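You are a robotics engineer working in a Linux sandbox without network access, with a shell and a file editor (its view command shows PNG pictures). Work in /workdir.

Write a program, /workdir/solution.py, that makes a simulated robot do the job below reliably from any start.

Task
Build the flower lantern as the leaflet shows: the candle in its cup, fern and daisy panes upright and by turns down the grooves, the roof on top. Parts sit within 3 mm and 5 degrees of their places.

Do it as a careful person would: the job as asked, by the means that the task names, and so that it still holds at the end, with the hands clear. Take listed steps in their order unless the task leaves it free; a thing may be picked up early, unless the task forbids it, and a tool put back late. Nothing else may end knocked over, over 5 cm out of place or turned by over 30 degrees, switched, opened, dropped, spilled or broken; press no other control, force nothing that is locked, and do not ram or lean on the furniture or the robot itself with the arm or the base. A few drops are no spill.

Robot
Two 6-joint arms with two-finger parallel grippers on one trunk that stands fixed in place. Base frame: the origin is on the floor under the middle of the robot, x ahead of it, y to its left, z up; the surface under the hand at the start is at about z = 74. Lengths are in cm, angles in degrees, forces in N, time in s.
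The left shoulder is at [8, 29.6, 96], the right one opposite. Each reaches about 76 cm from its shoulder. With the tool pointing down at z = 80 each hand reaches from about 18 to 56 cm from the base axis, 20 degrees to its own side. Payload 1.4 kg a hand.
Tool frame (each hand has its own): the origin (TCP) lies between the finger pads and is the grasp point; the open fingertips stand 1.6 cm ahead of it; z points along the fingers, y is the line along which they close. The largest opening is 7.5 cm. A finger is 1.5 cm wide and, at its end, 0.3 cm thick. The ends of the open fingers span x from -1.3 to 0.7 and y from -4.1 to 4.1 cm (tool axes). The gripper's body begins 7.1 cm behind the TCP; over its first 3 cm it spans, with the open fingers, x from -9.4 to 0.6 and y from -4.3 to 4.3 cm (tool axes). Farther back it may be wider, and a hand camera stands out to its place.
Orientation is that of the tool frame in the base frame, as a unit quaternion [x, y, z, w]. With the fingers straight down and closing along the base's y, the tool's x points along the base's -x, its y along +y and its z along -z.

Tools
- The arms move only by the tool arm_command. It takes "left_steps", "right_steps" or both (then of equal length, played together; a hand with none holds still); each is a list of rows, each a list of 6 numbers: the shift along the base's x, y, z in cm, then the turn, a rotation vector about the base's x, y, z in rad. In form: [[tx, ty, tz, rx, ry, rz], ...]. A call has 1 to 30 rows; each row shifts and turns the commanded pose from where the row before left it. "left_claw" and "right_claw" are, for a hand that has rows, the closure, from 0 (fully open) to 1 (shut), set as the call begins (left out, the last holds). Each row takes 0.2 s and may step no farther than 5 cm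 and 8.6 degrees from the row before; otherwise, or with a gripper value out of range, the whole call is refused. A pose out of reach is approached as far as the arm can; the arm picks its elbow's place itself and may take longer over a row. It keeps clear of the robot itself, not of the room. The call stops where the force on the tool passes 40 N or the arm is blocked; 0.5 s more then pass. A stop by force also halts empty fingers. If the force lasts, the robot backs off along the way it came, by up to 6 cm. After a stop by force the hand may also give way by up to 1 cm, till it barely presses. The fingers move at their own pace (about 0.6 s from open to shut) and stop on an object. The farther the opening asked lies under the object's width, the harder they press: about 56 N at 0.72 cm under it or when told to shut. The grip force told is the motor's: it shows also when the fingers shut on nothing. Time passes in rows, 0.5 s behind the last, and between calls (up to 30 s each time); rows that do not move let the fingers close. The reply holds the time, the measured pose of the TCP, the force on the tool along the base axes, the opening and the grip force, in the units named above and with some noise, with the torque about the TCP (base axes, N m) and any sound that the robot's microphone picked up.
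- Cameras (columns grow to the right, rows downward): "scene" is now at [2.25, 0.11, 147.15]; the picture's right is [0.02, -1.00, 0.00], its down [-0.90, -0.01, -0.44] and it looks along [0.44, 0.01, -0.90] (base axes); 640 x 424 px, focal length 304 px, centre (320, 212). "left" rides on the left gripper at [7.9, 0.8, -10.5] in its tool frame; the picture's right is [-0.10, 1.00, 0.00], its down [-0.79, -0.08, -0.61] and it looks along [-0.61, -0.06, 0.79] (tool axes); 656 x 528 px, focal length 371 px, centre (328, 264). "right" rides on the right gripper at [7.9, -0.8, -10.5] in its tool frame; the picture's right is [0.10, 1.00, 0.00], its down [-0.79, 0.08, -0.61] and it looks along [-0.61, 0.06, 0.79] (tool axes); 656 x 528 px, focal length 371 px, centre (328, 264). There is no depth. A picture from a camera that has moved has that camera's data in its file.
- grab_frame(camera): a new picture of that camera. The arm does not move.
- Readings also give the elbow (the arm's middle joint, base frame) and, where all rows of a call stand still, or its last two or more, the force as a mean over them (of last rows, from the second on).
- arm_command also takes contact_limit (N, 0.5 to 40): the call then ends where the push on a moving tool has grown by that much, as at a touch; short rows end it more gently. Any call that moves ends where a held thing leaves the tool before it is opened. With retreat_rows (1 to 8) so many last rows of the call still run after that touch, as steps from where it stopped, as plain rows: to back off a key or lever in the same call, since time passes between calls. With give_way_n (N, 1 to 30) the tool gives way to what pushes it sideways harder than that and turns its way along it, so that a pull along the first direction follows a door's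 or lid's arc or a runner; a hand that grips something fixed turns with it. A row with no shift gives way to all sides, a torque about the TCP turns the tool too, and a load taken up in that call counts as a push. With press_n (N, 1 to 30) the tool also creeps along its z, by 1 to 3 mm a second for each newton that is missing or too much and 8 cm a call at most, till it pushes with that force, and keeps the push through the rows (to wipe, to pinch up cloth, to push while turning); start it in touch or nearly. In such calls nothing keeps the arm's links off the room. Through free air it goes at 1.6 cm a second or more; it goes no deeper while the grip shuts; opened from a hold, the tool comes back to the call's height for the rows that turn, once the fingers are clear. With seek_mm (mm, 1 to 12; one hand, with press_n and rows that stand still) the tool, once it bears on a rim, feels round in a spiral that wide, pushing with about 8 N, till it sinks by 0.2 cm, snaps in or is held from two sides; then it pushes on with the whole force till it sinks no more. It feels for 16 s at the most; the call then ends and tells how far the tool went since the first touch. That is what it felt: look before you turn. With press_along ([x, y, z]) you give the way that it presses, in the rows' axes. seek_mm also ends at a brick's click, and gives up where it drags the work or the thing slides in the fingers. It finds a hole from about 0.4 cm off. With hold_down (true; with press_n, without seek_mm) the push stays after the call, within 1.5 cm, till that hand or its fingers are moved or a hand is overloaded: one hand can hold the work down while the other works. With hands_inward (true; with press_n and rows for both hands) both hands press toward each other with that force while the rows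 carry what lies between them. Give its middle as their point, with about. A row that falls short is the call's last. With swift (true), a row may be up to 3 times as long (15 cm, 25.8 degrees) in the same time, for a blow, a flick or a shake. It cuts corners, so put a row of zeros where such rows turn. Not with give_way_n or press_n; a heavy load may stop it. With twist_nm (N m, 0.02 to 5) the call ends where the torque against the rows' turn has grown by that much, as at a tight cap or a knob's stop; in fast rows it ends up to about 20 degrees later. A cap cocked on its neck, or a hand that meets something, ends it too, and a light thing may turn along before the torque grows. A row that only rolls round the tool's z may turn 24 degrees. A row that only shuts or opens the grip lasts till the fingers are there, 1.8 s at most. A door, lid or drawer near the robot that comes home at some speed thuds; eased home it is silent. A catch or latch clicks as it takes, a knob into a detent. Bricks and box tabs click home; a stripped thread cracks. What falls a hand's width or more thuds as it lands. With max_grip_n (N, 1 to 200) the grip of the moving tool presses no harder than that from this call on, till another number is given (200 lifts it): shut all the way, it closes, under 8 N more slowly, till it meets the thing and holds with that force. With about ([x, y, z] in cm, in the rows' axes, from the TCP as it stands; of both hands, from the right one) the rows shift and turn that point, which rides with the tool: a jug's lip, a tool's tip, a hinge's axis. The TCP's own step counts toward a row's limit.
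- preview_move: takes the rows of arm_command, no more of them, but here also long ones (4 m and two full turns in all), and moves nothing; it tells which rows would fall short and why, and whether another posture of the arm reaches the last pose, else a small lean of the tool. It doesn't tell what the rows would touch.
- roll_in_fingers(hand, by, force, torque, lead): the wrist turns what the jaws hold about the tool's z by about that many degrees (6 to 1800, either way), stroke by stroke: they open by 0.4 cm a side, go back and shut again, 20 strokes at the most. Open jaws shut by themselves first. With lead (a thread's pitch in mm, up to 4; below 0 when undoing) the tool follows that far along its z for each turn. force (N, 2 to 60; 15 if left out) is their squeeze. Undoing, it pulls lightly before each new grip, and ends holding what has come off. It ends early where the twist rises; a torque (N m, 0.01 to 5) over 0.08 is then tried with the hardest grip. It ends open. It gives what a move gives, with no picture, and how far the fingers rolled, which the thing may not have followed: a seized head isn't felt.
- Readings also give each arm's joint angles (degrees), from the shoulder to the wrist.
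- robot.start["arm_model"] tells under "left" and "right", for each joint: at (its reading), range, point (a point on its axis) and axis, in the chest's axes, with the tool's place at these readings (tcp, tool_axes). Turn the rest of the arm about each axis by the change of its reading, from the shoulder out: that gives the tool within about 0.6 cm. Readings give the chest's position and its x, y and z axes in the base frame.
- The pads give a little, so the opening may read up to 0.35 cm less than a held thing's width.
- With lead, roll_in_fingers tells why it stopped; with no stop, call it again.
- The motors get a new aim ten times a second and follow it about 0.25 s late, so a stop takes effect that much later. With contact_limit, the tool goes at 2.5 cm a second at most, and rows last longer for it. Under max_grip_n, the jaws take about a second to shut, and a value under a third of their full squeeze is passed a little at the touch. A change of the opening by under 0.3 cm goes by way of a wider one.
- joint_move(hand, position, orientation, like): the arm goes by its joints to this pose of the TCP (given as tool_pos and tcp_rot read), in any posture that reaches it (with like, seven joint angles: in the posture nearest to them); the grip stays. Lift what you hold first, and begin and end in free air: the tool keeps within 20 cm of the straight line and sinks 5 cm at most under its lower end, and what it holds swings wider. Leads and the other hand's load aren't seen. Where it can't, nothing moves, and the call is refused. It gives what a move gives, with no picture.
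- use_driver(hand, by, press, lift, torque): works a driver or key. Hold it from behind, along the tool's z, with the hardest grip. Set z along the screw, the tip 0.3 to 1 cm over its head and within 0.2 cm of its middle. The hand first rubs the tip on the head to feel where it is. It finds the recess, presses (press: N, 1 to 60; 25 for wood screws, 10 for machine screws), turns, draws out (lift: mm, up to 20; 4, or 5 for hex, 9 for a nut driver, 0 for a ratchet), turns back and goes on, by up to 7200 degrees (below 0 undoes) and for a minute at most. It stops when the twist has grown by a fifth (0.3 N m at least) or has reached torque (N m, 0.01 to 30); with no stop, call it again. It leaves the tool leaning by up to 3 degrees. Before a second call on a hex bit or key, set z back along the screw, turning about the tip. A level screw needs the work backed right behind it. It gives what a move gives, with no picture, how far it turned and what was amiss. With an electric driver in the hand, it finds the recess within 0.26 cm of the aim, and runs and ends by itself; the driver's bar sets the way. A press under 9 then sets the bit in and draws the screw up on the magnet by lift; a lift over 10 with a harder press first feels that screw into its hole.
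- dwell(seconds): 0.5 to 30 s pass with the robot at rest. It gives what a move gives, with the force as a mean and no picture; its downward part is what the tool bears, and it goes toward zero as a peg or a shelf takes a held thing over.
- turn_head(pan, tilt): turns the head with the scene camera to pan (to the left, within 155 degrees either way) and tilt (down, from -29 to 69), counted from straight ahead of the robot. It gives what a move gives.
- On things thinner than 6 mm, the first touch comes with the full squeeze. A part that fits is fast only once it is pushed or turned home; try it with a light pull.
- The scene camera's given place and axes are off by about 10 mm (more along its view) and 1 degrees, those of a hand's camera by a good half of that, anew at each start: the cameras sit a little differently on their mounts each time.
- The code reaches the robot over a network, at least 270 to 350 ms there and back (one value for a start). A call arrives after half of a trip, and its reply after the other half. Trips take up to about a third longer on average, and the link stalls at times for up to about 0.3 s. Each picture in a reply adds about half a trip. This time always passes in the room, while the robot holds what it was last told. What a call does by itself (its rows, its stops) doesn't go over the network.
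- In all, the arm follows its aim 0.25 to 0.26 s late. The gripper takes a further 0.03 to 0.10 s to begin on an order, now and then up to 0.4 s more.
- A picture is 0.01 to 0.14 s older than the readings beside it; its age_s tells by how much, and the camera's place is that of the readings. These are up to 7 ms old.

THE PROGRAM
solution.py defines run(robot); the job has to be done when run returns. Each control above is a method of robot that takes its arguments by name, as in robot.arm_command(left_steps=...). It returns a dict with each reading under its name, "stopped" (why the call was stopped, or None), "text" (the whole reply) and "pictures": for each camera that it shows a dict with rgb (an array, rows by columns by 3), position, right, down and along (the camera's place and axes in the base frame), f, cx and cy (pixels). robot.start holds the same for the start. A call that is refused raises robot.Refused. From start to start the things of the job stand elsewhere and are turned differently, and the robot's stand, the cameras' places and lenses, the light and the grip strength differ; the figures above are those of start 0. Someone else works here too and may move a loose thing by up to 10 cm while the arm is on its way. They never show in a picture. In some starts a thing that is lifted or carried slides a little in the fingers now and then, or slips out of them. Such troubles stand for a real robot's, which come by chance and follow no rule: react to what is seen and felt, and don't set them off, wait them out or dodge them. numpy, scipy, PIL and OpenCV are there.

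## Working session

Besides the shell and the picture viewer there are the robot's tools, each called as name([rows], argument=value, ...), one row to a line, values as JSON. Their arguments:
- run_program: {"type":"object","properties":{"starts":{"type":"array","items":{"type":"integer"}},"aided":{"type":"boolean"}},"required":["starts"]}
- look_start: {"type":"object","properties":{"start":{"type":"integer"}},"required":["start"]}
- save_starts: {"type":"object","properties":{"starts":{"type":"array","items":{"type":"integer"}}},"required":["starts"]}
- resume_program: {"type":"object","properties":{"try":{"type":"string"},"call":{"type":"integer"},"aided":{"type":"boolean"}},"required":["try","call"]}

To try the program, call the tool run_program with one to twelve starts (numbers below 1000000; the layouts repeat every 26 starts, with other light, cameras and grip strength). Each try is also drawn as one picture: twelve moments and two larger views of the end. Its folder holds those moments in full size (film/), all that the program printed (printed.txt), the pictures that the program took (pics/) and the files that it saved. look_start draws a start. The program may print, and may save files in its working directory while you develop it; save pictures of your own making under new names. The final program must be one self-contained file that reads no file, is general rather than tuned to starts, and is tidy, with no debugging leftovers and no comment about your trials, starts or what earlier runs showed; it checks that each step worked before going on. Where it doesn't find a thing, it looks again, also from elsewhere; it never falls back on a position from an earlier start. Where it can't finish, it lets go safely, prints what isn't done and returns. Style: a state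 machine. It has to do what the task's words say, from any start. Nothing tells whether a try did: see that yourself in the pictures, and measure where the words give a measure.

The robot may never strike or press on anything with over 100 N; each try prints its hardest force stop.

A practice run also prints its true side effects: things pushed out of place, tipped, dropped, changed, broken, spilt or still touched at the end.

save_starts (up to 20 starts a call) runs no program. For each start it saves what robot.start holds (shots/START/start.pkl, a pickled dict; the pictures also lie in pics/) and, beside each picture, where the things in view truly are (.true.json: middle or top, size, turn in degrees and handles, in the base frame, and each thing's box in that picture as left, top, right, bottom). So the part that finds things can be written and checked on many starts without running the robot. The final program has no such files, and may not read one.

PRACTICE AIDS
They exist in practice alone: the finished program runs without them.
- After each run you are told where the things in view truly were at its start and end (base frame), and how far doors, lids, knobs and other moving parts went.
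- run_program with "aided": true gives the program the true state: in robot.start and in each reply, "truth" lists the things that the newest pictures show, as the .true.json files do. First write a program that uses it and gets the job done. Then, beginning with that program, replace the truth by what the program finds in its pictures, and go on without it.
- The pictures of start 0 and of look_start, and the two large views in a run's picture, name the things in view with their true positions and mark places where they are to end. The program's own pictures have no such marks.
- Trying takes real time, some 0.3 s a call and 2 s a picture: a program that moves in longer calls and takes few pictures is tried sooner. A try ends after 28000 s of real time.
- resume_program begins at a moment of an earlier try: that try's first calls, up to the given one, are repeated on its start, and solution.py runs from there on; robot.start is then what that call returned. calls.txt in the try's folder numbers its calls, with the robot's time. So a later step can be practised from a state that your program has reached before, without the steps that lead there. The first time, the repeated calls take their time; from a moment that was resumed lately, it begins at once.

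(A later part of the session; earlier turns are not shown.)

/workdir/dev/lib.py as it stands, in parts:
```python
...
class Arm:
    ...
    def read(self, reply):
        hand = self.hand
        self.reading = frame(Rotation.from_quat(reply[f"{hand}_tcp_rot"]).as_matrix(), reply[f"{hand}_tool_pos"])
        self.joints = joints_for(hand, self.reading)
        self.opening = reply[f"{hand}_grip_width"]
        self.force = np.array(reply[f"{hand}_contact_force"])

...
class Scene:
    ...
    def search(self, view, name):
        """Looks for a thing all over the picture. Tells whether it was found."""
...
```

```bash
cd /workdir/runs/021_start25; tail -n 3 log.txt | cut -c1-200; sed -n 12,36p log.txt | cut -c1-110; cd /workdir/dev; python3 - <<'E'
import cv2,numpy as np
ims=[cv2.resize(cv2.imread(f'/workdir/runs/021_start25/ov/{k:03d}.jpg'),None,fx=.5,fy=.5,interpolation=cv2.INTER_AREA) for k in (1,3,4)]
ims.append(cv2.resize(cv2.imread(f'/workdir/runs/021_start22/ov/103.jpg'),None,fx=.5,fy=.5,interpolation=cv2.INTER_AREA))
cv2.imwrite('/tmp/a.png',np.vstack([np.hstack(ims[:2]),np.hstack(ims[2:])]))
E
```

```text
    move False False [ 303.6 -134.5 -124.6  -11.    -7.8 -106.6] sag [0. 0. 0. 0. 0. 0.]
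Not done, as the rack is not where it was. Not in place: daisy pane, daisy pane, fern pane, daisy pane, roof.
offsets [  3.6  15.1  -1.8 -14.7  -0.2  -1.2  -1.7   0.7   5.4  -2.8   0.4  -0.6   1.1   1.8   0.5   1.7  -0.5  -0. ] setbacks 34
  [7] track l rack s0.51 t0.71 n241 -20.7 -2.2 -1.3 -0.3 0.4 -3.3
  [8] track l roof s0.47 t0.16 n137 -1.1 -14.9 -2.6 0.1 -0.1 1.0
  [9] track l roof s0.48 t0.11 n141 -0.2 -14.4 -2.6 0.1 -0.2 5.3
  search l roof none
  [10] search l candle s0.76 t1.00 n29 0.0 0.0 0.0 0.0 0.0 0.0
SORT_PANES call 6 t20 real45
    move False False [ 95.4 -78.7 -19.3  -5.2   2.2 -10. ] sag [0. 0. 0. 0. 0. 0.]
  [11] track r base s0.19 t0.42 n351 50.8 16.3 1.1 1.7 -5.1 0.5
  [12] track r base s0.16 t0.50 n409 -37.1 81.5 14.8 5.6 0.5 17.0
  [13] search r base s0.83 t0.92 n174 0.0 0.0 0.0 0.0 0.0 0.0
  [14] track r base s0.83 t0.97 n609 -1.1 6.1 1.2 0.6 0.1 0.3
  [15] track r rack s0.27 t0.11 n167 11.2 27.4 -1.0 0.2 -0.2 -1.5
  [16] track r rack s0.33 t0.15 n172 -27.7 23.5 0.7 0.3 0.2 -15.0
  [17] search r rack s0.80 t0.94 n206 0.0 0.0 0.0 0.0 0.0 0.0
    move False False [ 74.6 115.7  -9.1   2.1   3.   14.9] sag [0. 0. 0. 0. 0. 0.]
  [18] track l base s0.14 t0.23 n463 -7.4 -24.7 -0.6 -0.1 0.1 -0.3
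  [19] track l base s0.23 t0.48 n434 74.8 8.6 -0.4 -0.1 -0.6 -5.7
  search l base none
    move False False [ 88.  114.6  11.   -3.3   2.6  13.9] sag [0. 0. 0. 0. 0. 0.]
  [20] track l base s0.29 t0.51 n541 71.5 -28.0 -4.2 -0.3 -0.5 -5.2
  [21] track l base s0.28 t0.52 n534 71.6 -28.2 -1.3 -0.1 -0.1 -5.3
  [22] search l base s0.69 t0.96 n240 0.0 0.0 0.0 0.0 0.0 0.0
CHOOSE call 16 t68 real120
PLAN candle right key candle groove None tilt 23 margin 6.0
APPROACH call 16 t68 real121
```

View /tmp/a.png

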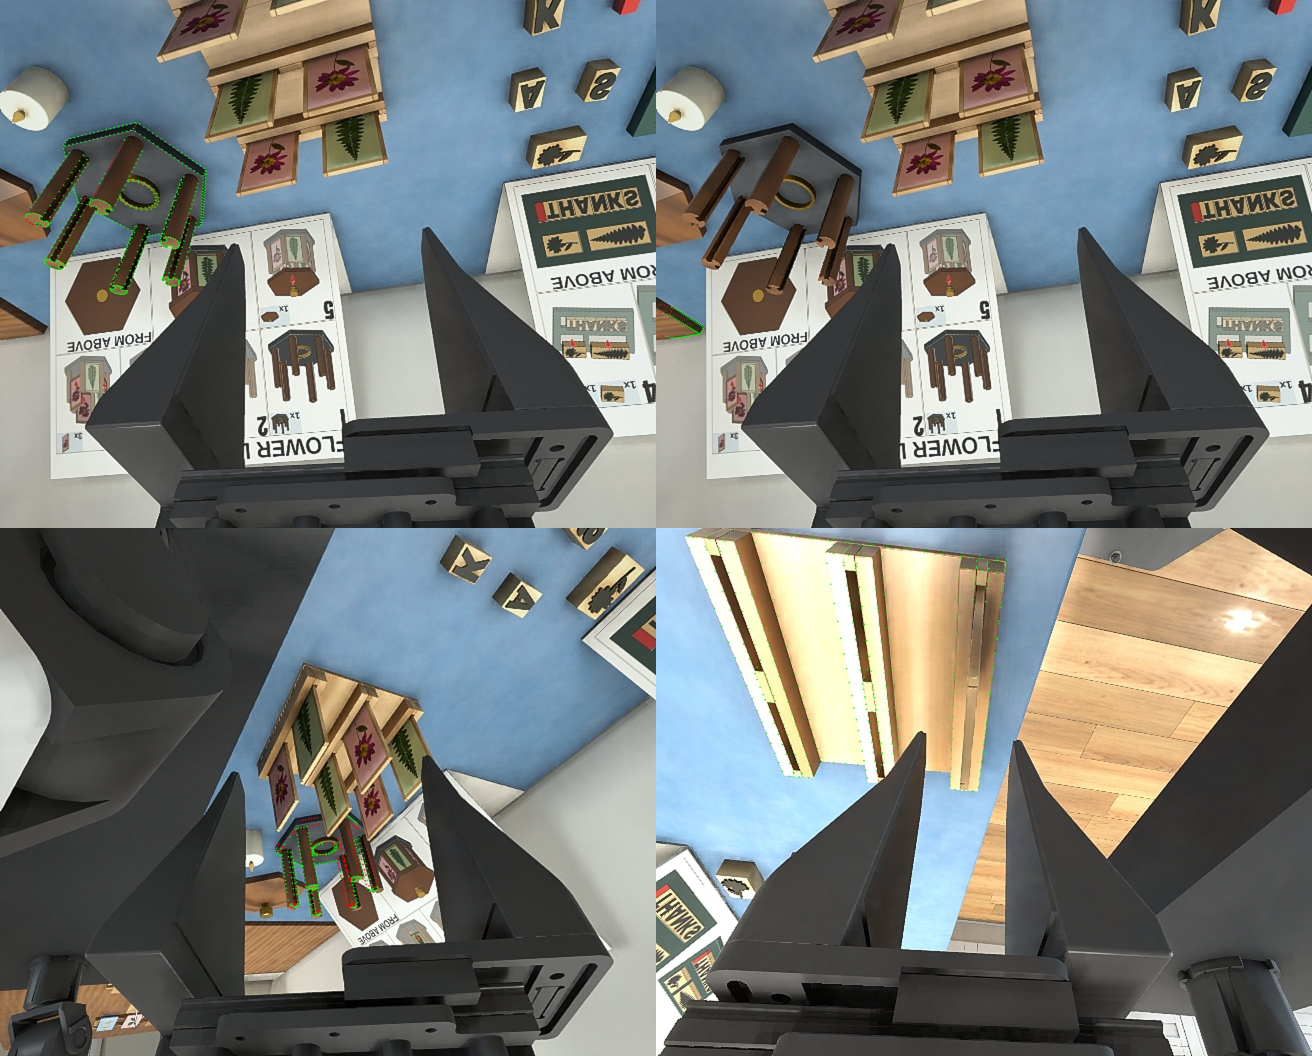

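```bash
cd /workdir/runs; sed -n 226,335p 021_start22/log.txt | grep -v -E '^(WITHDRAW|LINE_UP)' | cut -c1-110
```

```text
CHOOSE call 159 t402 real603
PLAN rack left key 3 groove 3 tilt 5 margin 6.0
APPROACH call 159 t402 real604
  [71] track l rack s0.71 t0.83 n342 0.6 1.3 0.8 0.2 -0.1 -0.1
  [72] track l rack s0.69 t0.74 n301 0.4 1.2 0.8 0.3 -0.0 -0.0
GRASP call 164 t415 real619
  [73] track l rack s0.69 t0.88 n271 0.4 0.7 0.8 0.1 -0.0 -0.1
  [74] take l  s0.66 t0.00 n127 -1.5 0.5 -0.0 0.2 0.7 -0.2
LIFT call 169 t424 real631
    TRUE daisy pane [34.9, 20.9, 82.2] y-85.0 t0
CARRY call 170 t427 real634
    TRUE daisy pane [34.3, -4.4, 92.5] y-84.0 t0
  [75] check_load l  s0.64 t0.00 n126 -1.2 -0.4 6.2 -0.3 0.2 -0.4
  [76] track l base s0.72 t0.77 n412 0.8 0.2 -0.3 -0.3 -0.1 0.2
   off line_up -1.1 -2.1 128.4 -0.1 0.6 -0.7 F [ 1. -2.  0.] w 0.29
    TRUE daisy pane [34.4, -4.4, 90.3] y-84.0 t1
  [77] track l base s0.72 t0.81 n416 0.4 -0.0 -0.3 -0.3 -0.1 0.1
ENTER call 174 t440 real659
   off enter 0.1 0.4 105.0 0.2 -0.4 -0.0 F [-1.  1.  1.] w 0.29
   off enter 0.5 -0.6 104.0 0.0 -0.1 -0.2 F [-1.  3.  4.] w 0.29
   off enter 1.1 -0.0 104.4 0.5 -0.9 -0.1 F [ 1. -0.  7.] w 0.29
    TRUE daisy pane [34.6, -4.6, 92.1] y-83.0 t1
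CARRY call 179 t455 real681
    TRUE daisy pane [34.6, -4.5, 91.6] y-84.0 t0
    move True True [ 0.8 -0.9 -3.4  0.4  0.  -0.1] sag [ 1.  -0.4 -0.6 -0.3 -0.3  0.1]
  [78] check_load l  s0.69 t0.00 n126 -0.1 -0.0 0.9 -0.0 -0.2 0.2
  [79] track l base s0.72 t0.77 n413 -0.1 -0.5 -0.3 -0.2 -0.0 0.1
   off line_up 0.3 0.9 119.7 0.1 0.4 -0.0 F [-2.  3. -2.] w 0.29
    TRUE daisy pane [34.6, -4.5, 90.3] y-84.0 t1
  [80] track l base s0.71 t0.80 n407 0.4 -0.5 -0.3 -0.2 -0.1 0.0
ENTER call 183 t463 real699
    move True True [ 0.1 -0.6  3.6 -0.5 -0.2 -0. ] sag [ 0.8  0.6 -3.4  0.3  0.2  0.1]
    move True True [ 0.3 -1.1  3.1 -0.3 -0.1 -0. ] sag [ 0.5  1.5 -6.1  0.6  0.3  0.1]
    move True True [ 0.7 -0.5  2.8 -0.7 -0.2 -0. ] sag [-0.1  1.9 -8.7  1.2  0.5  0.2]
    move True True [ 0.8 -0.6  2.7 -0.4 -0.3  0.2] sag [ -0.8   2.4 -11.    1.5   0.7   0. ]
   off enter 2.1 1.6 105.3 0.5 -0.8 0.2 F [-1.  2.  5.] w 0.29
   off enter 2.3 0.8 104.1 0.2 -0.6 0.1 F [-2.  3.  8.] w 0.29
   off enter 2.7 1.0 104.4 0.7 -1.3 0.1 F [-1.  1.  7.] w 0.29
    TRUE daisy pane [34.3, -4.2, 91.2] y-84.0 t1
CARRY call 190 t482 real728
    TRUE daisy pane [34.4, -4.1, 90.6] y-84.0 t1
    move True True [ -1.3   2.5 -11.6   1.6   0.8   0.1] sag [ 0.3  0.2 -0.9  0.1  0.1 -0. ]
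  [81] check_load l  s0.67 t0.00 n126 0.0 0.1 -2.2 -0.0 -0.8 0.3
  [82] track l base s0.72 t0.78 n414 -0.3 -0.8 -0.2 -0.2 -0.0 0.0
   off line_up -5.3 -2.1 108.2 -0.6 1.1 0.4 F [ 1.  0. -0.] w 0.29
  [83] track l base s0.72 t0.80 n420 0.1 -1.0 -0.2 -0.2 -0.0 -0.0
  [84] track l base s0.72 t0.77 n417 -0.1 -0.5 -0.2 -0.1 -0.0 -0.0
ENTER call 196 t498 real760
    TRUE daisy pane [34.6, -4.7, 90.3] y-84.0 t1
   off enter 1.6 0.9 104.3 0.4 -0.7 0.1 F [-0.  1. -0.] w 0.29
   off enter 1.8 0.9 103.4 0.3 -0.5 -0.0 F [-0.  1.  5.] w 0.29
   off enter 1.6 1.1 103.3 0.7 -1.2 0.0 F [-1.  0.  5.] w 0.29
    TRUE daisy pane [34.5, -4.5, 92.6] y-84.0 t1
CARRY call 202 t514 real786
    TRUE daisy pane [34.4, -4.4, 91.5] y-84.0 t1
    move True True [-0.7  0.8 -4.8  0.6  0.3 -0.2] sag [ 0.6  0.2  1.6 -0.1 -0.2  0.1]
  [85] check_load l  s0.68 t0.00 n128 1.1 -0.1 0.4 -0.0 -1.1 -0.2
  [86] track l base s0.73 t0.75 n429 0.1 -0.0 0.2 -0.1 -0.1 0.0
   off line_up -0.5 -0.4 117.4 -0.3 -0.4 -0.3 F [ 2. -2.  0.] w 0.29
    TRUE daisy pane [34.4, -4.6, 90.6] y-84.0 t1
  [87] track l base s0.75 t0.74 n432 -0.0 -0.2 -0.1 -0.1 -0.1 -0.0
    TRUE daisy pane [34.4, -4.6, 90.4] y-84.0 t1
  [88] track l base s0.75 t0.75 n430 -0.1 -0.1 0.2 -0.1 -0.0 -0.0
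  [89] track l base s0.73 t0.78 n432 -0.1 -0.0 -0.3 -0.1 -0.0 0.1
ENTER call 210 t533 real823
    move True True [-0.3  0.4  2.9 -0.1 -0.2 -0.2] sag [ 1.   0.4 -0.6 -0.  -0.1  0.3]
   off enter 0.6 0.5 105.5 0.4 -0.6 -0.2 F [-1.  0. -0.] w 0.29
   off enter 1.1 0.2 104.6 0.2 -0.5 -0.1 F [-0.  1.  6.] w 0.29
   off enter 1.5 -0.0 104.6 0.5 -1.1 0.1 F [0. 0. 4.] w 0.29
CARRY call 214 t544 real838
    TRUE daisy pane [34.5, -4.6, 91.6] y-84.0 t2
    move True True [-0.5 -1.1 -3.5  0.2  0.3 -0. ] sag [ 1.4  1.3  2.5 -0.2 -0.3  0.3]
  [90] check_load l  s0.68 t0.00 n127 -0.7 0.0 2.3 0.0 -0.1 -0.2
  [91] track l base s0.74 t0.75 n434 0.2 0.1 0.1 -0.1 -0.1 0.0
   off line_up -1.3 -1.3 120.7 -0.3 0.3 -0.2 F [ 3. -3.  2.] w 0.29
  [92] track l base s0.73 t0.73 n430 0.2 -0.0 -0.0 -0.0 -0.0 0.0
ENTER call 218 t554 real855
    move True True [-0.7  1.4  4.6 -0.2 -0.   0. ] sag [ 2.1 -0.1 -1.9  0.  -0.2  0.3]
    move True True [-0.   0.2  4.3 -0.4 -0.4  0.2] sag [ 2.1 -0.3 -5.7  0.3  0.1  0.1]
   off enter 1.1 1.0 106.9 0.6 -0.8 0.2 F [-2.  2.  0.] w 0.29
   off enter 1.6 0.7 106.0 0.4 -0.6 0.1 F [-1.  1.  8.] w 0.29
   off enter 1.5 1.1 106.2 0.7 -0.9 0.2 F [-2.  1.  6.] w 0.29
    TRUE daisy pane [34.8, -5.0, 92.1] y-83.0 t1
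CARRY call 223 t569 real875
    TRUE daisy pane [34.6, -4.7, 91.3] y-84.0 t2
    move True True [ 0.6 -0.9 -5.3  0.3  0.2 -0.1] sag [ 1.6  0.4 -1.1  0.1 -0.1  0.2]
  [93] check_load l  s0.72 t0.00 n127 2.7 -0.1 -8.0 0.1 1.2 0.1
  [94] track l base s0.74 t0.76 n431 -0.1 0.0 -0.4 -0.1 -0.0 0.0
   off line_up 4.7 0.2 109.1 -0.0 1.5 0.0 F [-3.  3. -0.] w 0.29
    move True True [ 0.6 -0.5 -3.4  0.2  0.   0.2] sag [ 1.1  0.9  1.8 -0.1 -0.1  0. ]
  [95] track l base s0.73 t0.80 n428 0.2 0.4 -0.2 -0.0 0.0 0.0
    TRUE daisy pane [34.5, -4.0, 91.0] y-84.0 t0
  [96] track l base s0.72 t0.80 n427 0.1 -0.4 0.2 -0.0 -0.0 -0.0
ENTER call 229 t581 real897
    TRUE daisy pane [34.5, -4.0, 90.8] y-84.0 t0
   off enter 0.1 -0.0 101.8 0.2 -0.2 -0.0 F [-2.  3. -1.] w 0.29
    TRUE daisy pane [34.5, -4.1, 90.0] y-84.0 t1
   off enter -0.3 -0.5 95.3 -0.2 0.4 0.0 F [-1.  1. -1.] w 0.29
   off enter -0.3 -0.5 95.3 -0.2 0.4 0.0 F [-1.  1. -1.] w 0.29
```

```bash
cd /workdir/runs; sed -n 112,250p 021_start25/log.txt | grep -v -E '^(WITHDRAW|LINE_UP)' | cut -c1-110 | sed -n 35,125p
```

```text
   off lower 0.5 -0.1 -0.7 0.1 -0.2 0.0 F [-1. -0.  3.] w 0.32
VERIFY call 89 t289 real508
  [60] track r base s0.81 t0.93 n503 -1.3 0.0 -1.0 -0.1 0.0 0.1
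  [61] find_part r base s0.88 t1.00 n35 -0.1 -1.4 1.6 -1.7 -0.2 -0.1
CHOOSE call 91 t291 real512
PLAN rack right key 3 groove 3 tilt 5 margin 6.0
APPROACH call 91 t291 real581
    move True True [ 0.1 -1.9 -3.3 -0.1  0.2  0.2] sag [-0.1  1.5  3.7  0.2 -0.3 -0.1]
  [62] track r rack s0.84 t0.75 n246 0.1 0.2 2.6 -0.1 0.3 0.1
    move True True [ 0.2  0.8  3.2  0.2 -0.4  0. ] sag [-0.2  0.8  1.   0.  -0.  -0.2]
  [63] track r rack s0.83 t0.71 n227 -0.5 -0.3 1.2 -0.1 0.3 0.1
GRASP call 96 t333 real615
  [64] track r rack s0.83 t0.75 n203 0.1 0.1 1.0 -0.1 0.3 -0.0
    TRUE fern pane [30.8, 10.5, 79.6] y-87.0 t0
  [65] take r  s0.76 t0.00 n126 -1.0 0.2 0.0 0.2 -0.1 0.0
LIFT call 101 t341 real626
    TRUE daisy pane [24.5, 10.2, 79.6] y-87.0 t1
    TRUE fern pane [30.8, 10.4, 82.0] y-87.0 t1
CARRY call 102 t343 real629
    TRUE fern pane [35.0, -7.2, 92.7] y-89.0 t0
  [66] check_load r  s0.85 t0.00 n126 0.5 0.1 -0.6 -0.0 -0.1 0.2
  [67] track r base s0.83 t0.84 n464 0.2 -0.8 -2.6 -0.3 0.2 -0.1
   off line_up -0.6 -0.3 124.0 -0.5 -0.1 0.3 F [ 0.  1. -0.] w 0.32
    TRUE fern pane [35.0, -7.1, 91.1] y-89.0 t0
  [68] track r base s0.82 t0.82 n483 0.2 -0.4 -1.7 -0.1 0.1 -0.1
ENTER call 106 t352 real646
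    TRUE fern pane [34.9, -7.1, 90.6] y-89.0 t0
    TRUE fern pane [35.1, -7.1, 90.6] y-89.0 t1
    TRUE fern pane [35.2, -7.1, 90.3] y-89.0 t1
   off enter 1.7 -2.1 102.7 -0.6 -0.8 -0.2 F [ 1. -0.  0.] w 0.32
   off enter 2.2 -1.6 101.7 -0.3 -0.5 -0.0 F [-2. -2.  4.] w 0.32
   off enter 1.1 -2.5 102.1 -0.8 -0.6 -0.2 F [0. 1. 5.] w 0.32
    TRUE fern pane [35.2, -7.1, 93.5] y-90.0 t1
CARRY call 113 t371 real671
    TRUE fern pane [35.0, -7.3, 92.3] y-89.0 t1
  [69] check_load r  s0.80 t0.00 n127 -0.6 -0.0 -2.2 0.0 0.0 0.0
  [70] track r base s0.83 t0.80 n482 -0.5 -0.4 -1.0 -0.2 0.1 0.1
   off line_up -2.0 -0.0 120.5 -0.0 0.1 -0.2 F [ 0. -2. -1.] w 0.32
    TRUE fern pane [35.0, -7.2, 90.9] y-89.0 t1
  [71] track r base s0.81 t0.85 n485 -0.7 0.2 -0.8 -0.1 0.1 0.1
ENTER call 117 t377 real684
   off enter 1.2 -1.3 103.0 -0.4 -0.4 -0.2 F [2. 1. 1.] w 0.32
    TRUE fern pane [35.0, -7.1, 90.3] y-89.0 t0
   off enter -0.0 -1.0 99.7 -0.1 -0.1 0.0 F [-1. -2.  4.] w 0.32
   off enter -0.3 -1.5 99.8 -0.5 -0.5 -0.0 F [0. 0. 3.] w 0.32
    TRUE fern pane [34.9, -7.2, 93.4] y-89.0 t0
CARRY call 121 t387 real699
    TRUE fern pane [34.9, -7.3, 92.5] y-89.0 t1
  [72] check_load r  s0.79 t0.00 n127 -0.0 0.0 0.1 0.0 -0.0 0.1
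  [73] track r base s0.82 t0.81 n478 -0.0 -0.2 -0.8 -0.1 0.0 0.0
   off line_up -1.5 -0.2 122.7 0.0 -0.0 0.0 F [-0. -0. -1.] w 0.32
  [74] track r base s0.82 t0.85 n485 -1.2 0.8 -0.4 -0.0 0.0 0.1
ENTER call 125 t394 real713
    TRUE fern pane [34.8, -6.9, 90.3] y-89.0 t0
   off enter 1.4 -0.8 100.5 -0.3 -0.5 -0.0 F [1. 1. 2.] w 0.32
   off enter 1.3 -0.4 99.7 -0.1 -0.5 0.0 F [-1. -1.  3.] w 0.32
   off enter 1.8 -0.1 99.6 -0.6 -0.6 -0.0 F [-0. -1.  1.] w 0.32
    TRUE fern pane [34.6, -7.1, 93.2] y-89.0 t0
CARRY call 130 t407 real731
    TRUE fern pane [34.9, -7.0, 92.4] y-89.0 t0
  [75] check_load r  s0.80 t0.00 n127 0.0 0.0 -0.1 0.0 0.0 -0.0
  [76] track r base s0.82 t0.82 n474 1.0 -0.6 -0.3 -0.0 -0.0 -0.1
   off line_up 0.8 1.5 121.5 -0.2 -0.1 0.1 F [ 0.  0. -1.] w 0.32
  [77] track r base s0.82 t0.83 n485 0.7 0.0 -0.1 0.0 0.0 -0.1
  [78] track r base s0.82 t0.83 n468 0.0 -0.2 -0.2 -0.0 0.0 -0.0
  [79] track r base s0.82 t0.85 n464 0.5 0.1 -0.1 0.0 0.0 -0.1
ENTER call 138 t420 real759
   off enter 0.1 -0.7 103.6 -0.4 -0.3 0.1 F [ 0.  0. -1.] w 0.32
   off enter -0.3 -0.4 99.7 -0.0 -0.0 -0.0 F [-1. -0.  3.] w 0.32
   off enter 0.0 -0.7 99.6 -0.6 -0.6 -0.1 F [-1. -0.  3.] w 0.32
    TRUE fern pane [35.1, -7.1, 93.7] y-89.0 t1
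CARRY call 142 t431 real775
  [80] check_load r  s0.79 t0.00 n127 0.0 -0.0 -0.0 -0.0 0.0 0.0
  [81] track r base s0.83 t0.82 n478 -1.0 0.4 -0.6 -0.0 0.0 0.2
   off line_up -2.4 0.6 123.6 0.1 -0.0 -0.4 F [-1. -1. -1.] w 0.32
    TRUE fern pane [35.0, -7.0, 90.9] y-89.0 t1
  [82] track r base s0.83 t0.84 n474 -0.3 0.3 0.1 0.0 0.0 0.0
ENTER call 146 t438 real789
    TRUE fern pane [35.1, -6.9, 90.6] y-89.0 t1
    TRUE fern pane [35.1, -6.9, 90.4] y-89.0 t1
   off enter -0.1 -0.6 103.3 -0.4 -0.4 -0.1 F [-0.  0. -1.] w 0.32
   off enter -0.0 0.1 99.7 0.0 -0.1 0.1 F [-1. -2.  3.] w 0.32
   off enter 0.4 -0.3 99.6 -0.5 -0.5 0.0 F [-1. -1.  2.] w 0.32
    TRUE fern pane [35.0, -7.0, 93.5] y-89.0 t1
CARRY call 152 t453 real813
    TRUE fern pane [35.0, -6.9, 92.7] y-89.0 t0
  [83] check_load r  s0.80 t0.00 n127 0.0 0.0 0.0 0.0 -0.0 -0.0
  [84] track r base s0.82 t0.81 n470 0.5 -0.3 -0.1 -0.0 -0.0 -0.1
   off line_up 3.0 -0.4 124.1 -0.1 -0.3 0.3 F [ 1. -1. -1.] w 0.32
  [85] track r base s0.81 t0.86 n473 0.2 0.0 0.1 0.0 -0.0 -0.0
ENTER call 156 t460 real826
```

```bash
cd /workdir/dev; cat > acc.py <<'E'
import sys,re,glob,numpy as np
rows=[]
for pat in sys.argv[1:]:
  for r in sorted(glob.glob(f'/workdir/runs/{pat}*')):
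    try: s=open(r+'/log.txt').read()
    except OSError: continue
    out=[]
    for blk in s.split('\nPLAN ')[1:]:
        if not blk.startswith('rack') or '\nLOWER' not in blk: continue
        low=blk[blk.rindex('\nLOWER'):].split('\nVERIFY')[0];z=None;E=[];Z=[]
        for l in low.split('\n'):
            if 'TRUE' in l and 'pane [' in l: z=float(re.search(r', ([\d.]+)\]',l)[1])
            if 'off lower' in l:
                o=list(map(float,l.split()[2:5]))
                if z and o[2]>8: E.append(o[:2]);Z.append(o[2]-(z-80.4)*10)
                z=None
        if not E: continue
        x,y=np.mean(E,0);w=blk.count('\nWITHDRAW');h=blk.split()[1][0];tilt=blk.split()[7]
        out.append(f'{h}{tilt}:{x:.1f},{y:.1f},{np.mean(Z):.1f}'+'w'*w);rows.append([x,y,np.mean(Z)])
    print(r.split('/')[-1],'  '.join(out))
rows=np.array(rows);print(rows.mean(0).round(2),rows.std(0).round(2),len(rows))
E
python3 acc.py 019_ 020_ 021_
```

```text
019_start19 l15:-0.1,-1.1,-0.6  r5:-0.7,-0.2,-0.5  r10:-1.1,-0.0,2.2  r5:-0.8,0.1,-1.1  r10:0.0,-0.1,-0.5  r5:0.0,-0.8,-3.8wwww
019_start20 l5:-0.5,-0.4,0.2  l20:-0.5,0.0,0.9  l5:0.5,-1.1,0.1ww  l10:-0.3,-0.3,-0.5w  l5:0.8,-0.7,-0.5  l20:0.7,-0.9,0.5
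019_start23 r25:0.3,0.0,-0.5  l25:0.1,-0.7,-0.7ww
019_start28 l5:-1.5,0.4,4.5w  l20:1.2,0.1,-0.2  l5:0.2,-0.1,-0.8  l5:1.1,-0.2,-0.2  l5:-0.7,0.1,1.8  l20:0.2,-0.2,-0.6
020_start13 l5:0.0,0.4,0.2  l25:0.2,-0.5,0.7  l25:0.8,-0.1,0.7w  r25:-0.8,0.6,1.8  l10:0.6,-0.4,0.3  l10:1.0,-0.6,0.2
020_start14 r10:-0.3,0.2,-0.1  l10:0.3,-0.6,0.0  l10:0.1,-0.8,0.3  r5:-0.3,-0.2,-0.1  r10:0.1,0.4,0.0  r5:0.1,0.5,0.1
020_start20 l5:0.4,-0.5,0.2  l25:-0.3,-0.4,0.5  l10:0.2,-1.0,0.5  l10:0.6,-0.1,0.7  l5:0.2,-0.2,1.8  l25:-0.1,-0.2,0.7
020_start23 r25:0.2,-0.4,-0.2  l20:0.2,-0.7,0.9  l10:-0.6,0.2,-0.1  r5:-0.1,0.1,0.0  l10:0.1,-0.7,0.2  l20:-0.2,-0.5,0.1
021_start17 l5:-0.2,-0.3,1.2  l15:0.1,0.1,0.2  l5:0.4,-1.0,-0.2  l5:-0.3,-0.2,-0.1  l5:-0.2,-0.5,0.8  l20:-0.2,0.3,0.1
021_start18 l15:-0.5,-0.6,-0.1  r10:-1.0,0.5,0.0  l5:0.7,-0.2,0.4  l10:0.1,-0.6,0.4w  l5:-0.7,-0.1,-0.6  r10:-0.2,0.3,-0.2
021_start21 l5:-0.0,-0.2,0.5  l5:-0.3,-0.5,0.9  l5:0.5,-0.2,1.2  l5:-0.5,-0.2,0.3  l5:0.1,-0.8,1.0  l10:-0.6,0.4,0.2
021_start22 l20:-0.6,0.3,0.2  r20:0.6,-1.0,-0.7  l5:0.1,-0.7,0.2  l10:0.3,-0.3,-0.1  l5:0.7,0.2,0.4wwwww
021_start24 l20:-0.4,-0.7,0.3  l5:-0.4,-0.1,-0.1  l5:0.3,-1.1,-0.1  l15:-0.1,-0.6,-0.4  l5:-0.3,-0.3,-0.1  l5:0.5,-0.8,0.2
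021_start25 r15:-0.2,0.3,-0.6  r5:-0.1,0.9,0.7wwwww
[-0.01 -0.26  0.2 ] [0.52 0.45 0.92] 75
```

```bash
cd /workdir/dev; python3 - <<'E'
import re,glob,numpy as np
sd=np.array([1.0, 1.0, 1.0, 3, 3, 4, 0.7, 0.5, 0.6])
for r in sorted(glob.glob('/workdir/runs/0[12][0189]_*')):
    try: s=open(r+'/log.txt').read()
    except OSError: continue
    m=re.search(r'offsets \[(.*?)\]',s,re.S)
    if not m: continue
    o=np.array(m[1].split(),float).reshape(2,9);print(r.split('/')[-1],o[0],o[1],((o/sd)**2).sum(1).round())
E
```

```text
011_start0 [ 1.2  0.2  0.2  0.2  1.  -0.1  0.5  0.1 -0.1] [-1.9  1.1 -0.4  1.2 -0.4  3.5 -0.5 -0.1  0.3] [2. 7.]
011_start1 [ 0.6  0.5 -0.3 -2.3  0.9  2.2 -0.3 -0.3  0.2] [-0.3  0.8 -0.4  1.3  3.4 -5.7  0.2  0.3  0.2] [2. 5.]
011_start10 [-0.4  0.5 -0.1 -0.3 -0.6 -3.5 -0.2  0.   0.3] [ 0.1 -0.   0.2  0.6  1.5  1.5  0.2  0.1  0.1] [2. 1.]
011_start11 [-0.6 -0.1  0.3 -4.5 -1.4 -3.2 -0.6 -0.6  0.4] [-1.5  0.7 -0.3  0.9  1.1 -8.2  0.4  0.7  0.2] [ 6. 10.]
011_start12 [-0.3  0.6 -0.4 -0.3 -0.8  0.5 -0.6  0.   0.2] [-1.4 -0.3  0.   3.  -1.5  1.2  0.6 -0.  -0.3] [2. 4.]
011_start2 [ 0.7 -0.1 -0.  -0.7  2.5 -0.5 -0.6 -0.1  0.2] [-0.9 -0.1  0.4  4.3  0.7  2.5  0.7  0.2 -0.3] [2. 5.]
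011_start4 [ 0.4 -0.2 -0.3 -0.9  0.3 -0.4 -0.4 -0.1  0.1] [-0.9  0.4  0.3  2.8  0.5 -0.8  0.4  0.1 -0.1] [1. 2.]
011_start5 [ 0.2  0.3 -0.6  1.8  2.3  0.1 -0.1 -0.1 -0.1] [ 0.  -0.2  0.3  1.   0.4  0.2  0.1  0.1 -0. ] [2. 0.]
011_start6 [-0.4  0.3 -0.3  5.2  3.8 -0.9  1.  -0.2 -0.3] [ 1.1  0.4 -0.6 -2.9  0.3  0.1 -1.   0.2  0.3] [7. 5.]
011_start9 [-0.6  0.8 -0.5  0.5  1.4  0.4 -0.2  0.   0.3] [-0.9  0.5 -0.5  0.8 -1.5  0.9  0.3  0.   0.1] [2. 2.]
018_start11 [ 0.1  0.8 -0.2 -4.3 -0.8 -2.4 -0.7 -0.3  0.5] [-0.8  0.8  0.1  1.1  1.5 -7.9  0.7  0.4  0.1] [5. 7.]
018_start15 [-0.3  0.3 -0.3  1.  -0.  -1.1  0.1 -0.1  0.1] [ 0.3  0.2 -0.6  0.5  1.1 -0.2 -0.2  0.1  0. ] [1. 1.]
018_start2 [ 1.2  0.  -0.2 -0.6  2.6 -0.  -0.5 -0.   0.1] [-0.7 -0.3  0.4  4.2  0.5  3.   0.7  0.  -0.3] [3. 5.]
018_start5 [ 0.3  1.  -0.7  1.5  2.8 -0.4 -0.1 -0.2  0.1] [-0.2 -0.1  0.1  1.2  0.4  0.1  0.1  0.1 -0.1] [3. 0.]
019_start19 [-0.7  0.9  0.   2.2  1.2 -2.9  0.   0.1  0.1] [-0.1  0.2 -0.2 -0.3 -1.9 -0.4 -0.1 -0.1  0. ] [3. 1.]
019_start20 [ 1.   0.3 -0.5  0.1  2.6 -2.2 -0.5 -0.3  0.1] [-0.5 -0.1 -0.3  3.8  1.5  0.8  0.5  0.2 -0.3] [3. 3.]
019_start23 [ 1.  -0.2 -0.   1.   4.3 -1.6 -0.3 -0.   0.1] [-0.6  0.6 -0.6  1.6 -2.5 -0.7  0.4 -0.1  0.2] [4. 3.]
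019_start28 [ 1.  -0.  -0.2 -0.7  2.7 -0.  -0.7  0.1  0.1] [-0.1  0.3  0.2  3.8  0.5  3.7  0.8 -0.   0. ] [3. 4.]
020_start13 [ 0.5  0.2 -0.2 -1.7  0.6 -0.1 -0.9  0.1  0.3] [-1.3 -0.1 -0.   2.5 -2.2  2.5  0.5 -0.1  0. ] [3. 4.]
020_start14 [ 0.3  0.9 -0.  -0.2 -1.   0.6 -0.1 -0.   0.3] [-0.1  0.5 -0.3  2.4  2.8 -1.3  0.1  0.   0.1] [1. 2.]
020_start20 [ 1.2  0.4 -0.5  0.1  2.5 -2.3 -0.5 -0.3  0.1] [-0.6 -0.3  0.1  3.6  1.5  0.9  0.4  0.2 -0.2] [4. 3.]
020_start23 [ 0.8  0.7 -0.6  1.   4.4 -2.6 -0.2 -0.1  0.3] [-1.2  0.3  0.   1.5 -2.5 -0.5  0.2  0.2  0.1] [5. 3.]
021_start17 [ 1.4  0.   0.  -4.9  3.5  5.5 -0.8 -0.   0.5] [-1.   0.1  0.1  1.3  0.4  0.1  0.6  0.1  0.1] [10.  2.]
021_start18 [-0.6  1.  -0.8  2.4 -1.2 -2.   0.5  0.1  0.1] [-0.6  0.5 -0.4 -0.5 -0.7  0.1 -0.5 -0.1  0.2] [4. 2.]
021_start21 [-0.   0.3 -0.1 -0.8 -2.3  3.  -0.2 -0.   0.2] [-0.8 -0.1  0.2  2.6  2.  -1.3  0.2  0.1 -0.1] [2. 2.]
021_start22 [ 0.4  0.5 -0.6  2.7  2.1  3.4 -0.2  0.2  0.2] [-0.9  1.  -0.6  3.3 -2.3 -1.9  0.2 -0.2 -0.1] [3. 4.]
021_start24 [-0.   0.3  0.1 -1.   1.1  2.6  0.1  0.1  0.3] [-0.6  0.   0.  -1.7 -1.4  0.8 -0.1 -0.1  0.2] [1. 1.]
021_start25 [  3.6  15.1  -1.8 -14.7  -0.2  -1.2  -1.7   0.7   5.4] [-2.8  0.4 -0.6  1.1  1.8  0.5  1.7 -0.5 -0. ] [357.  16.]
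```

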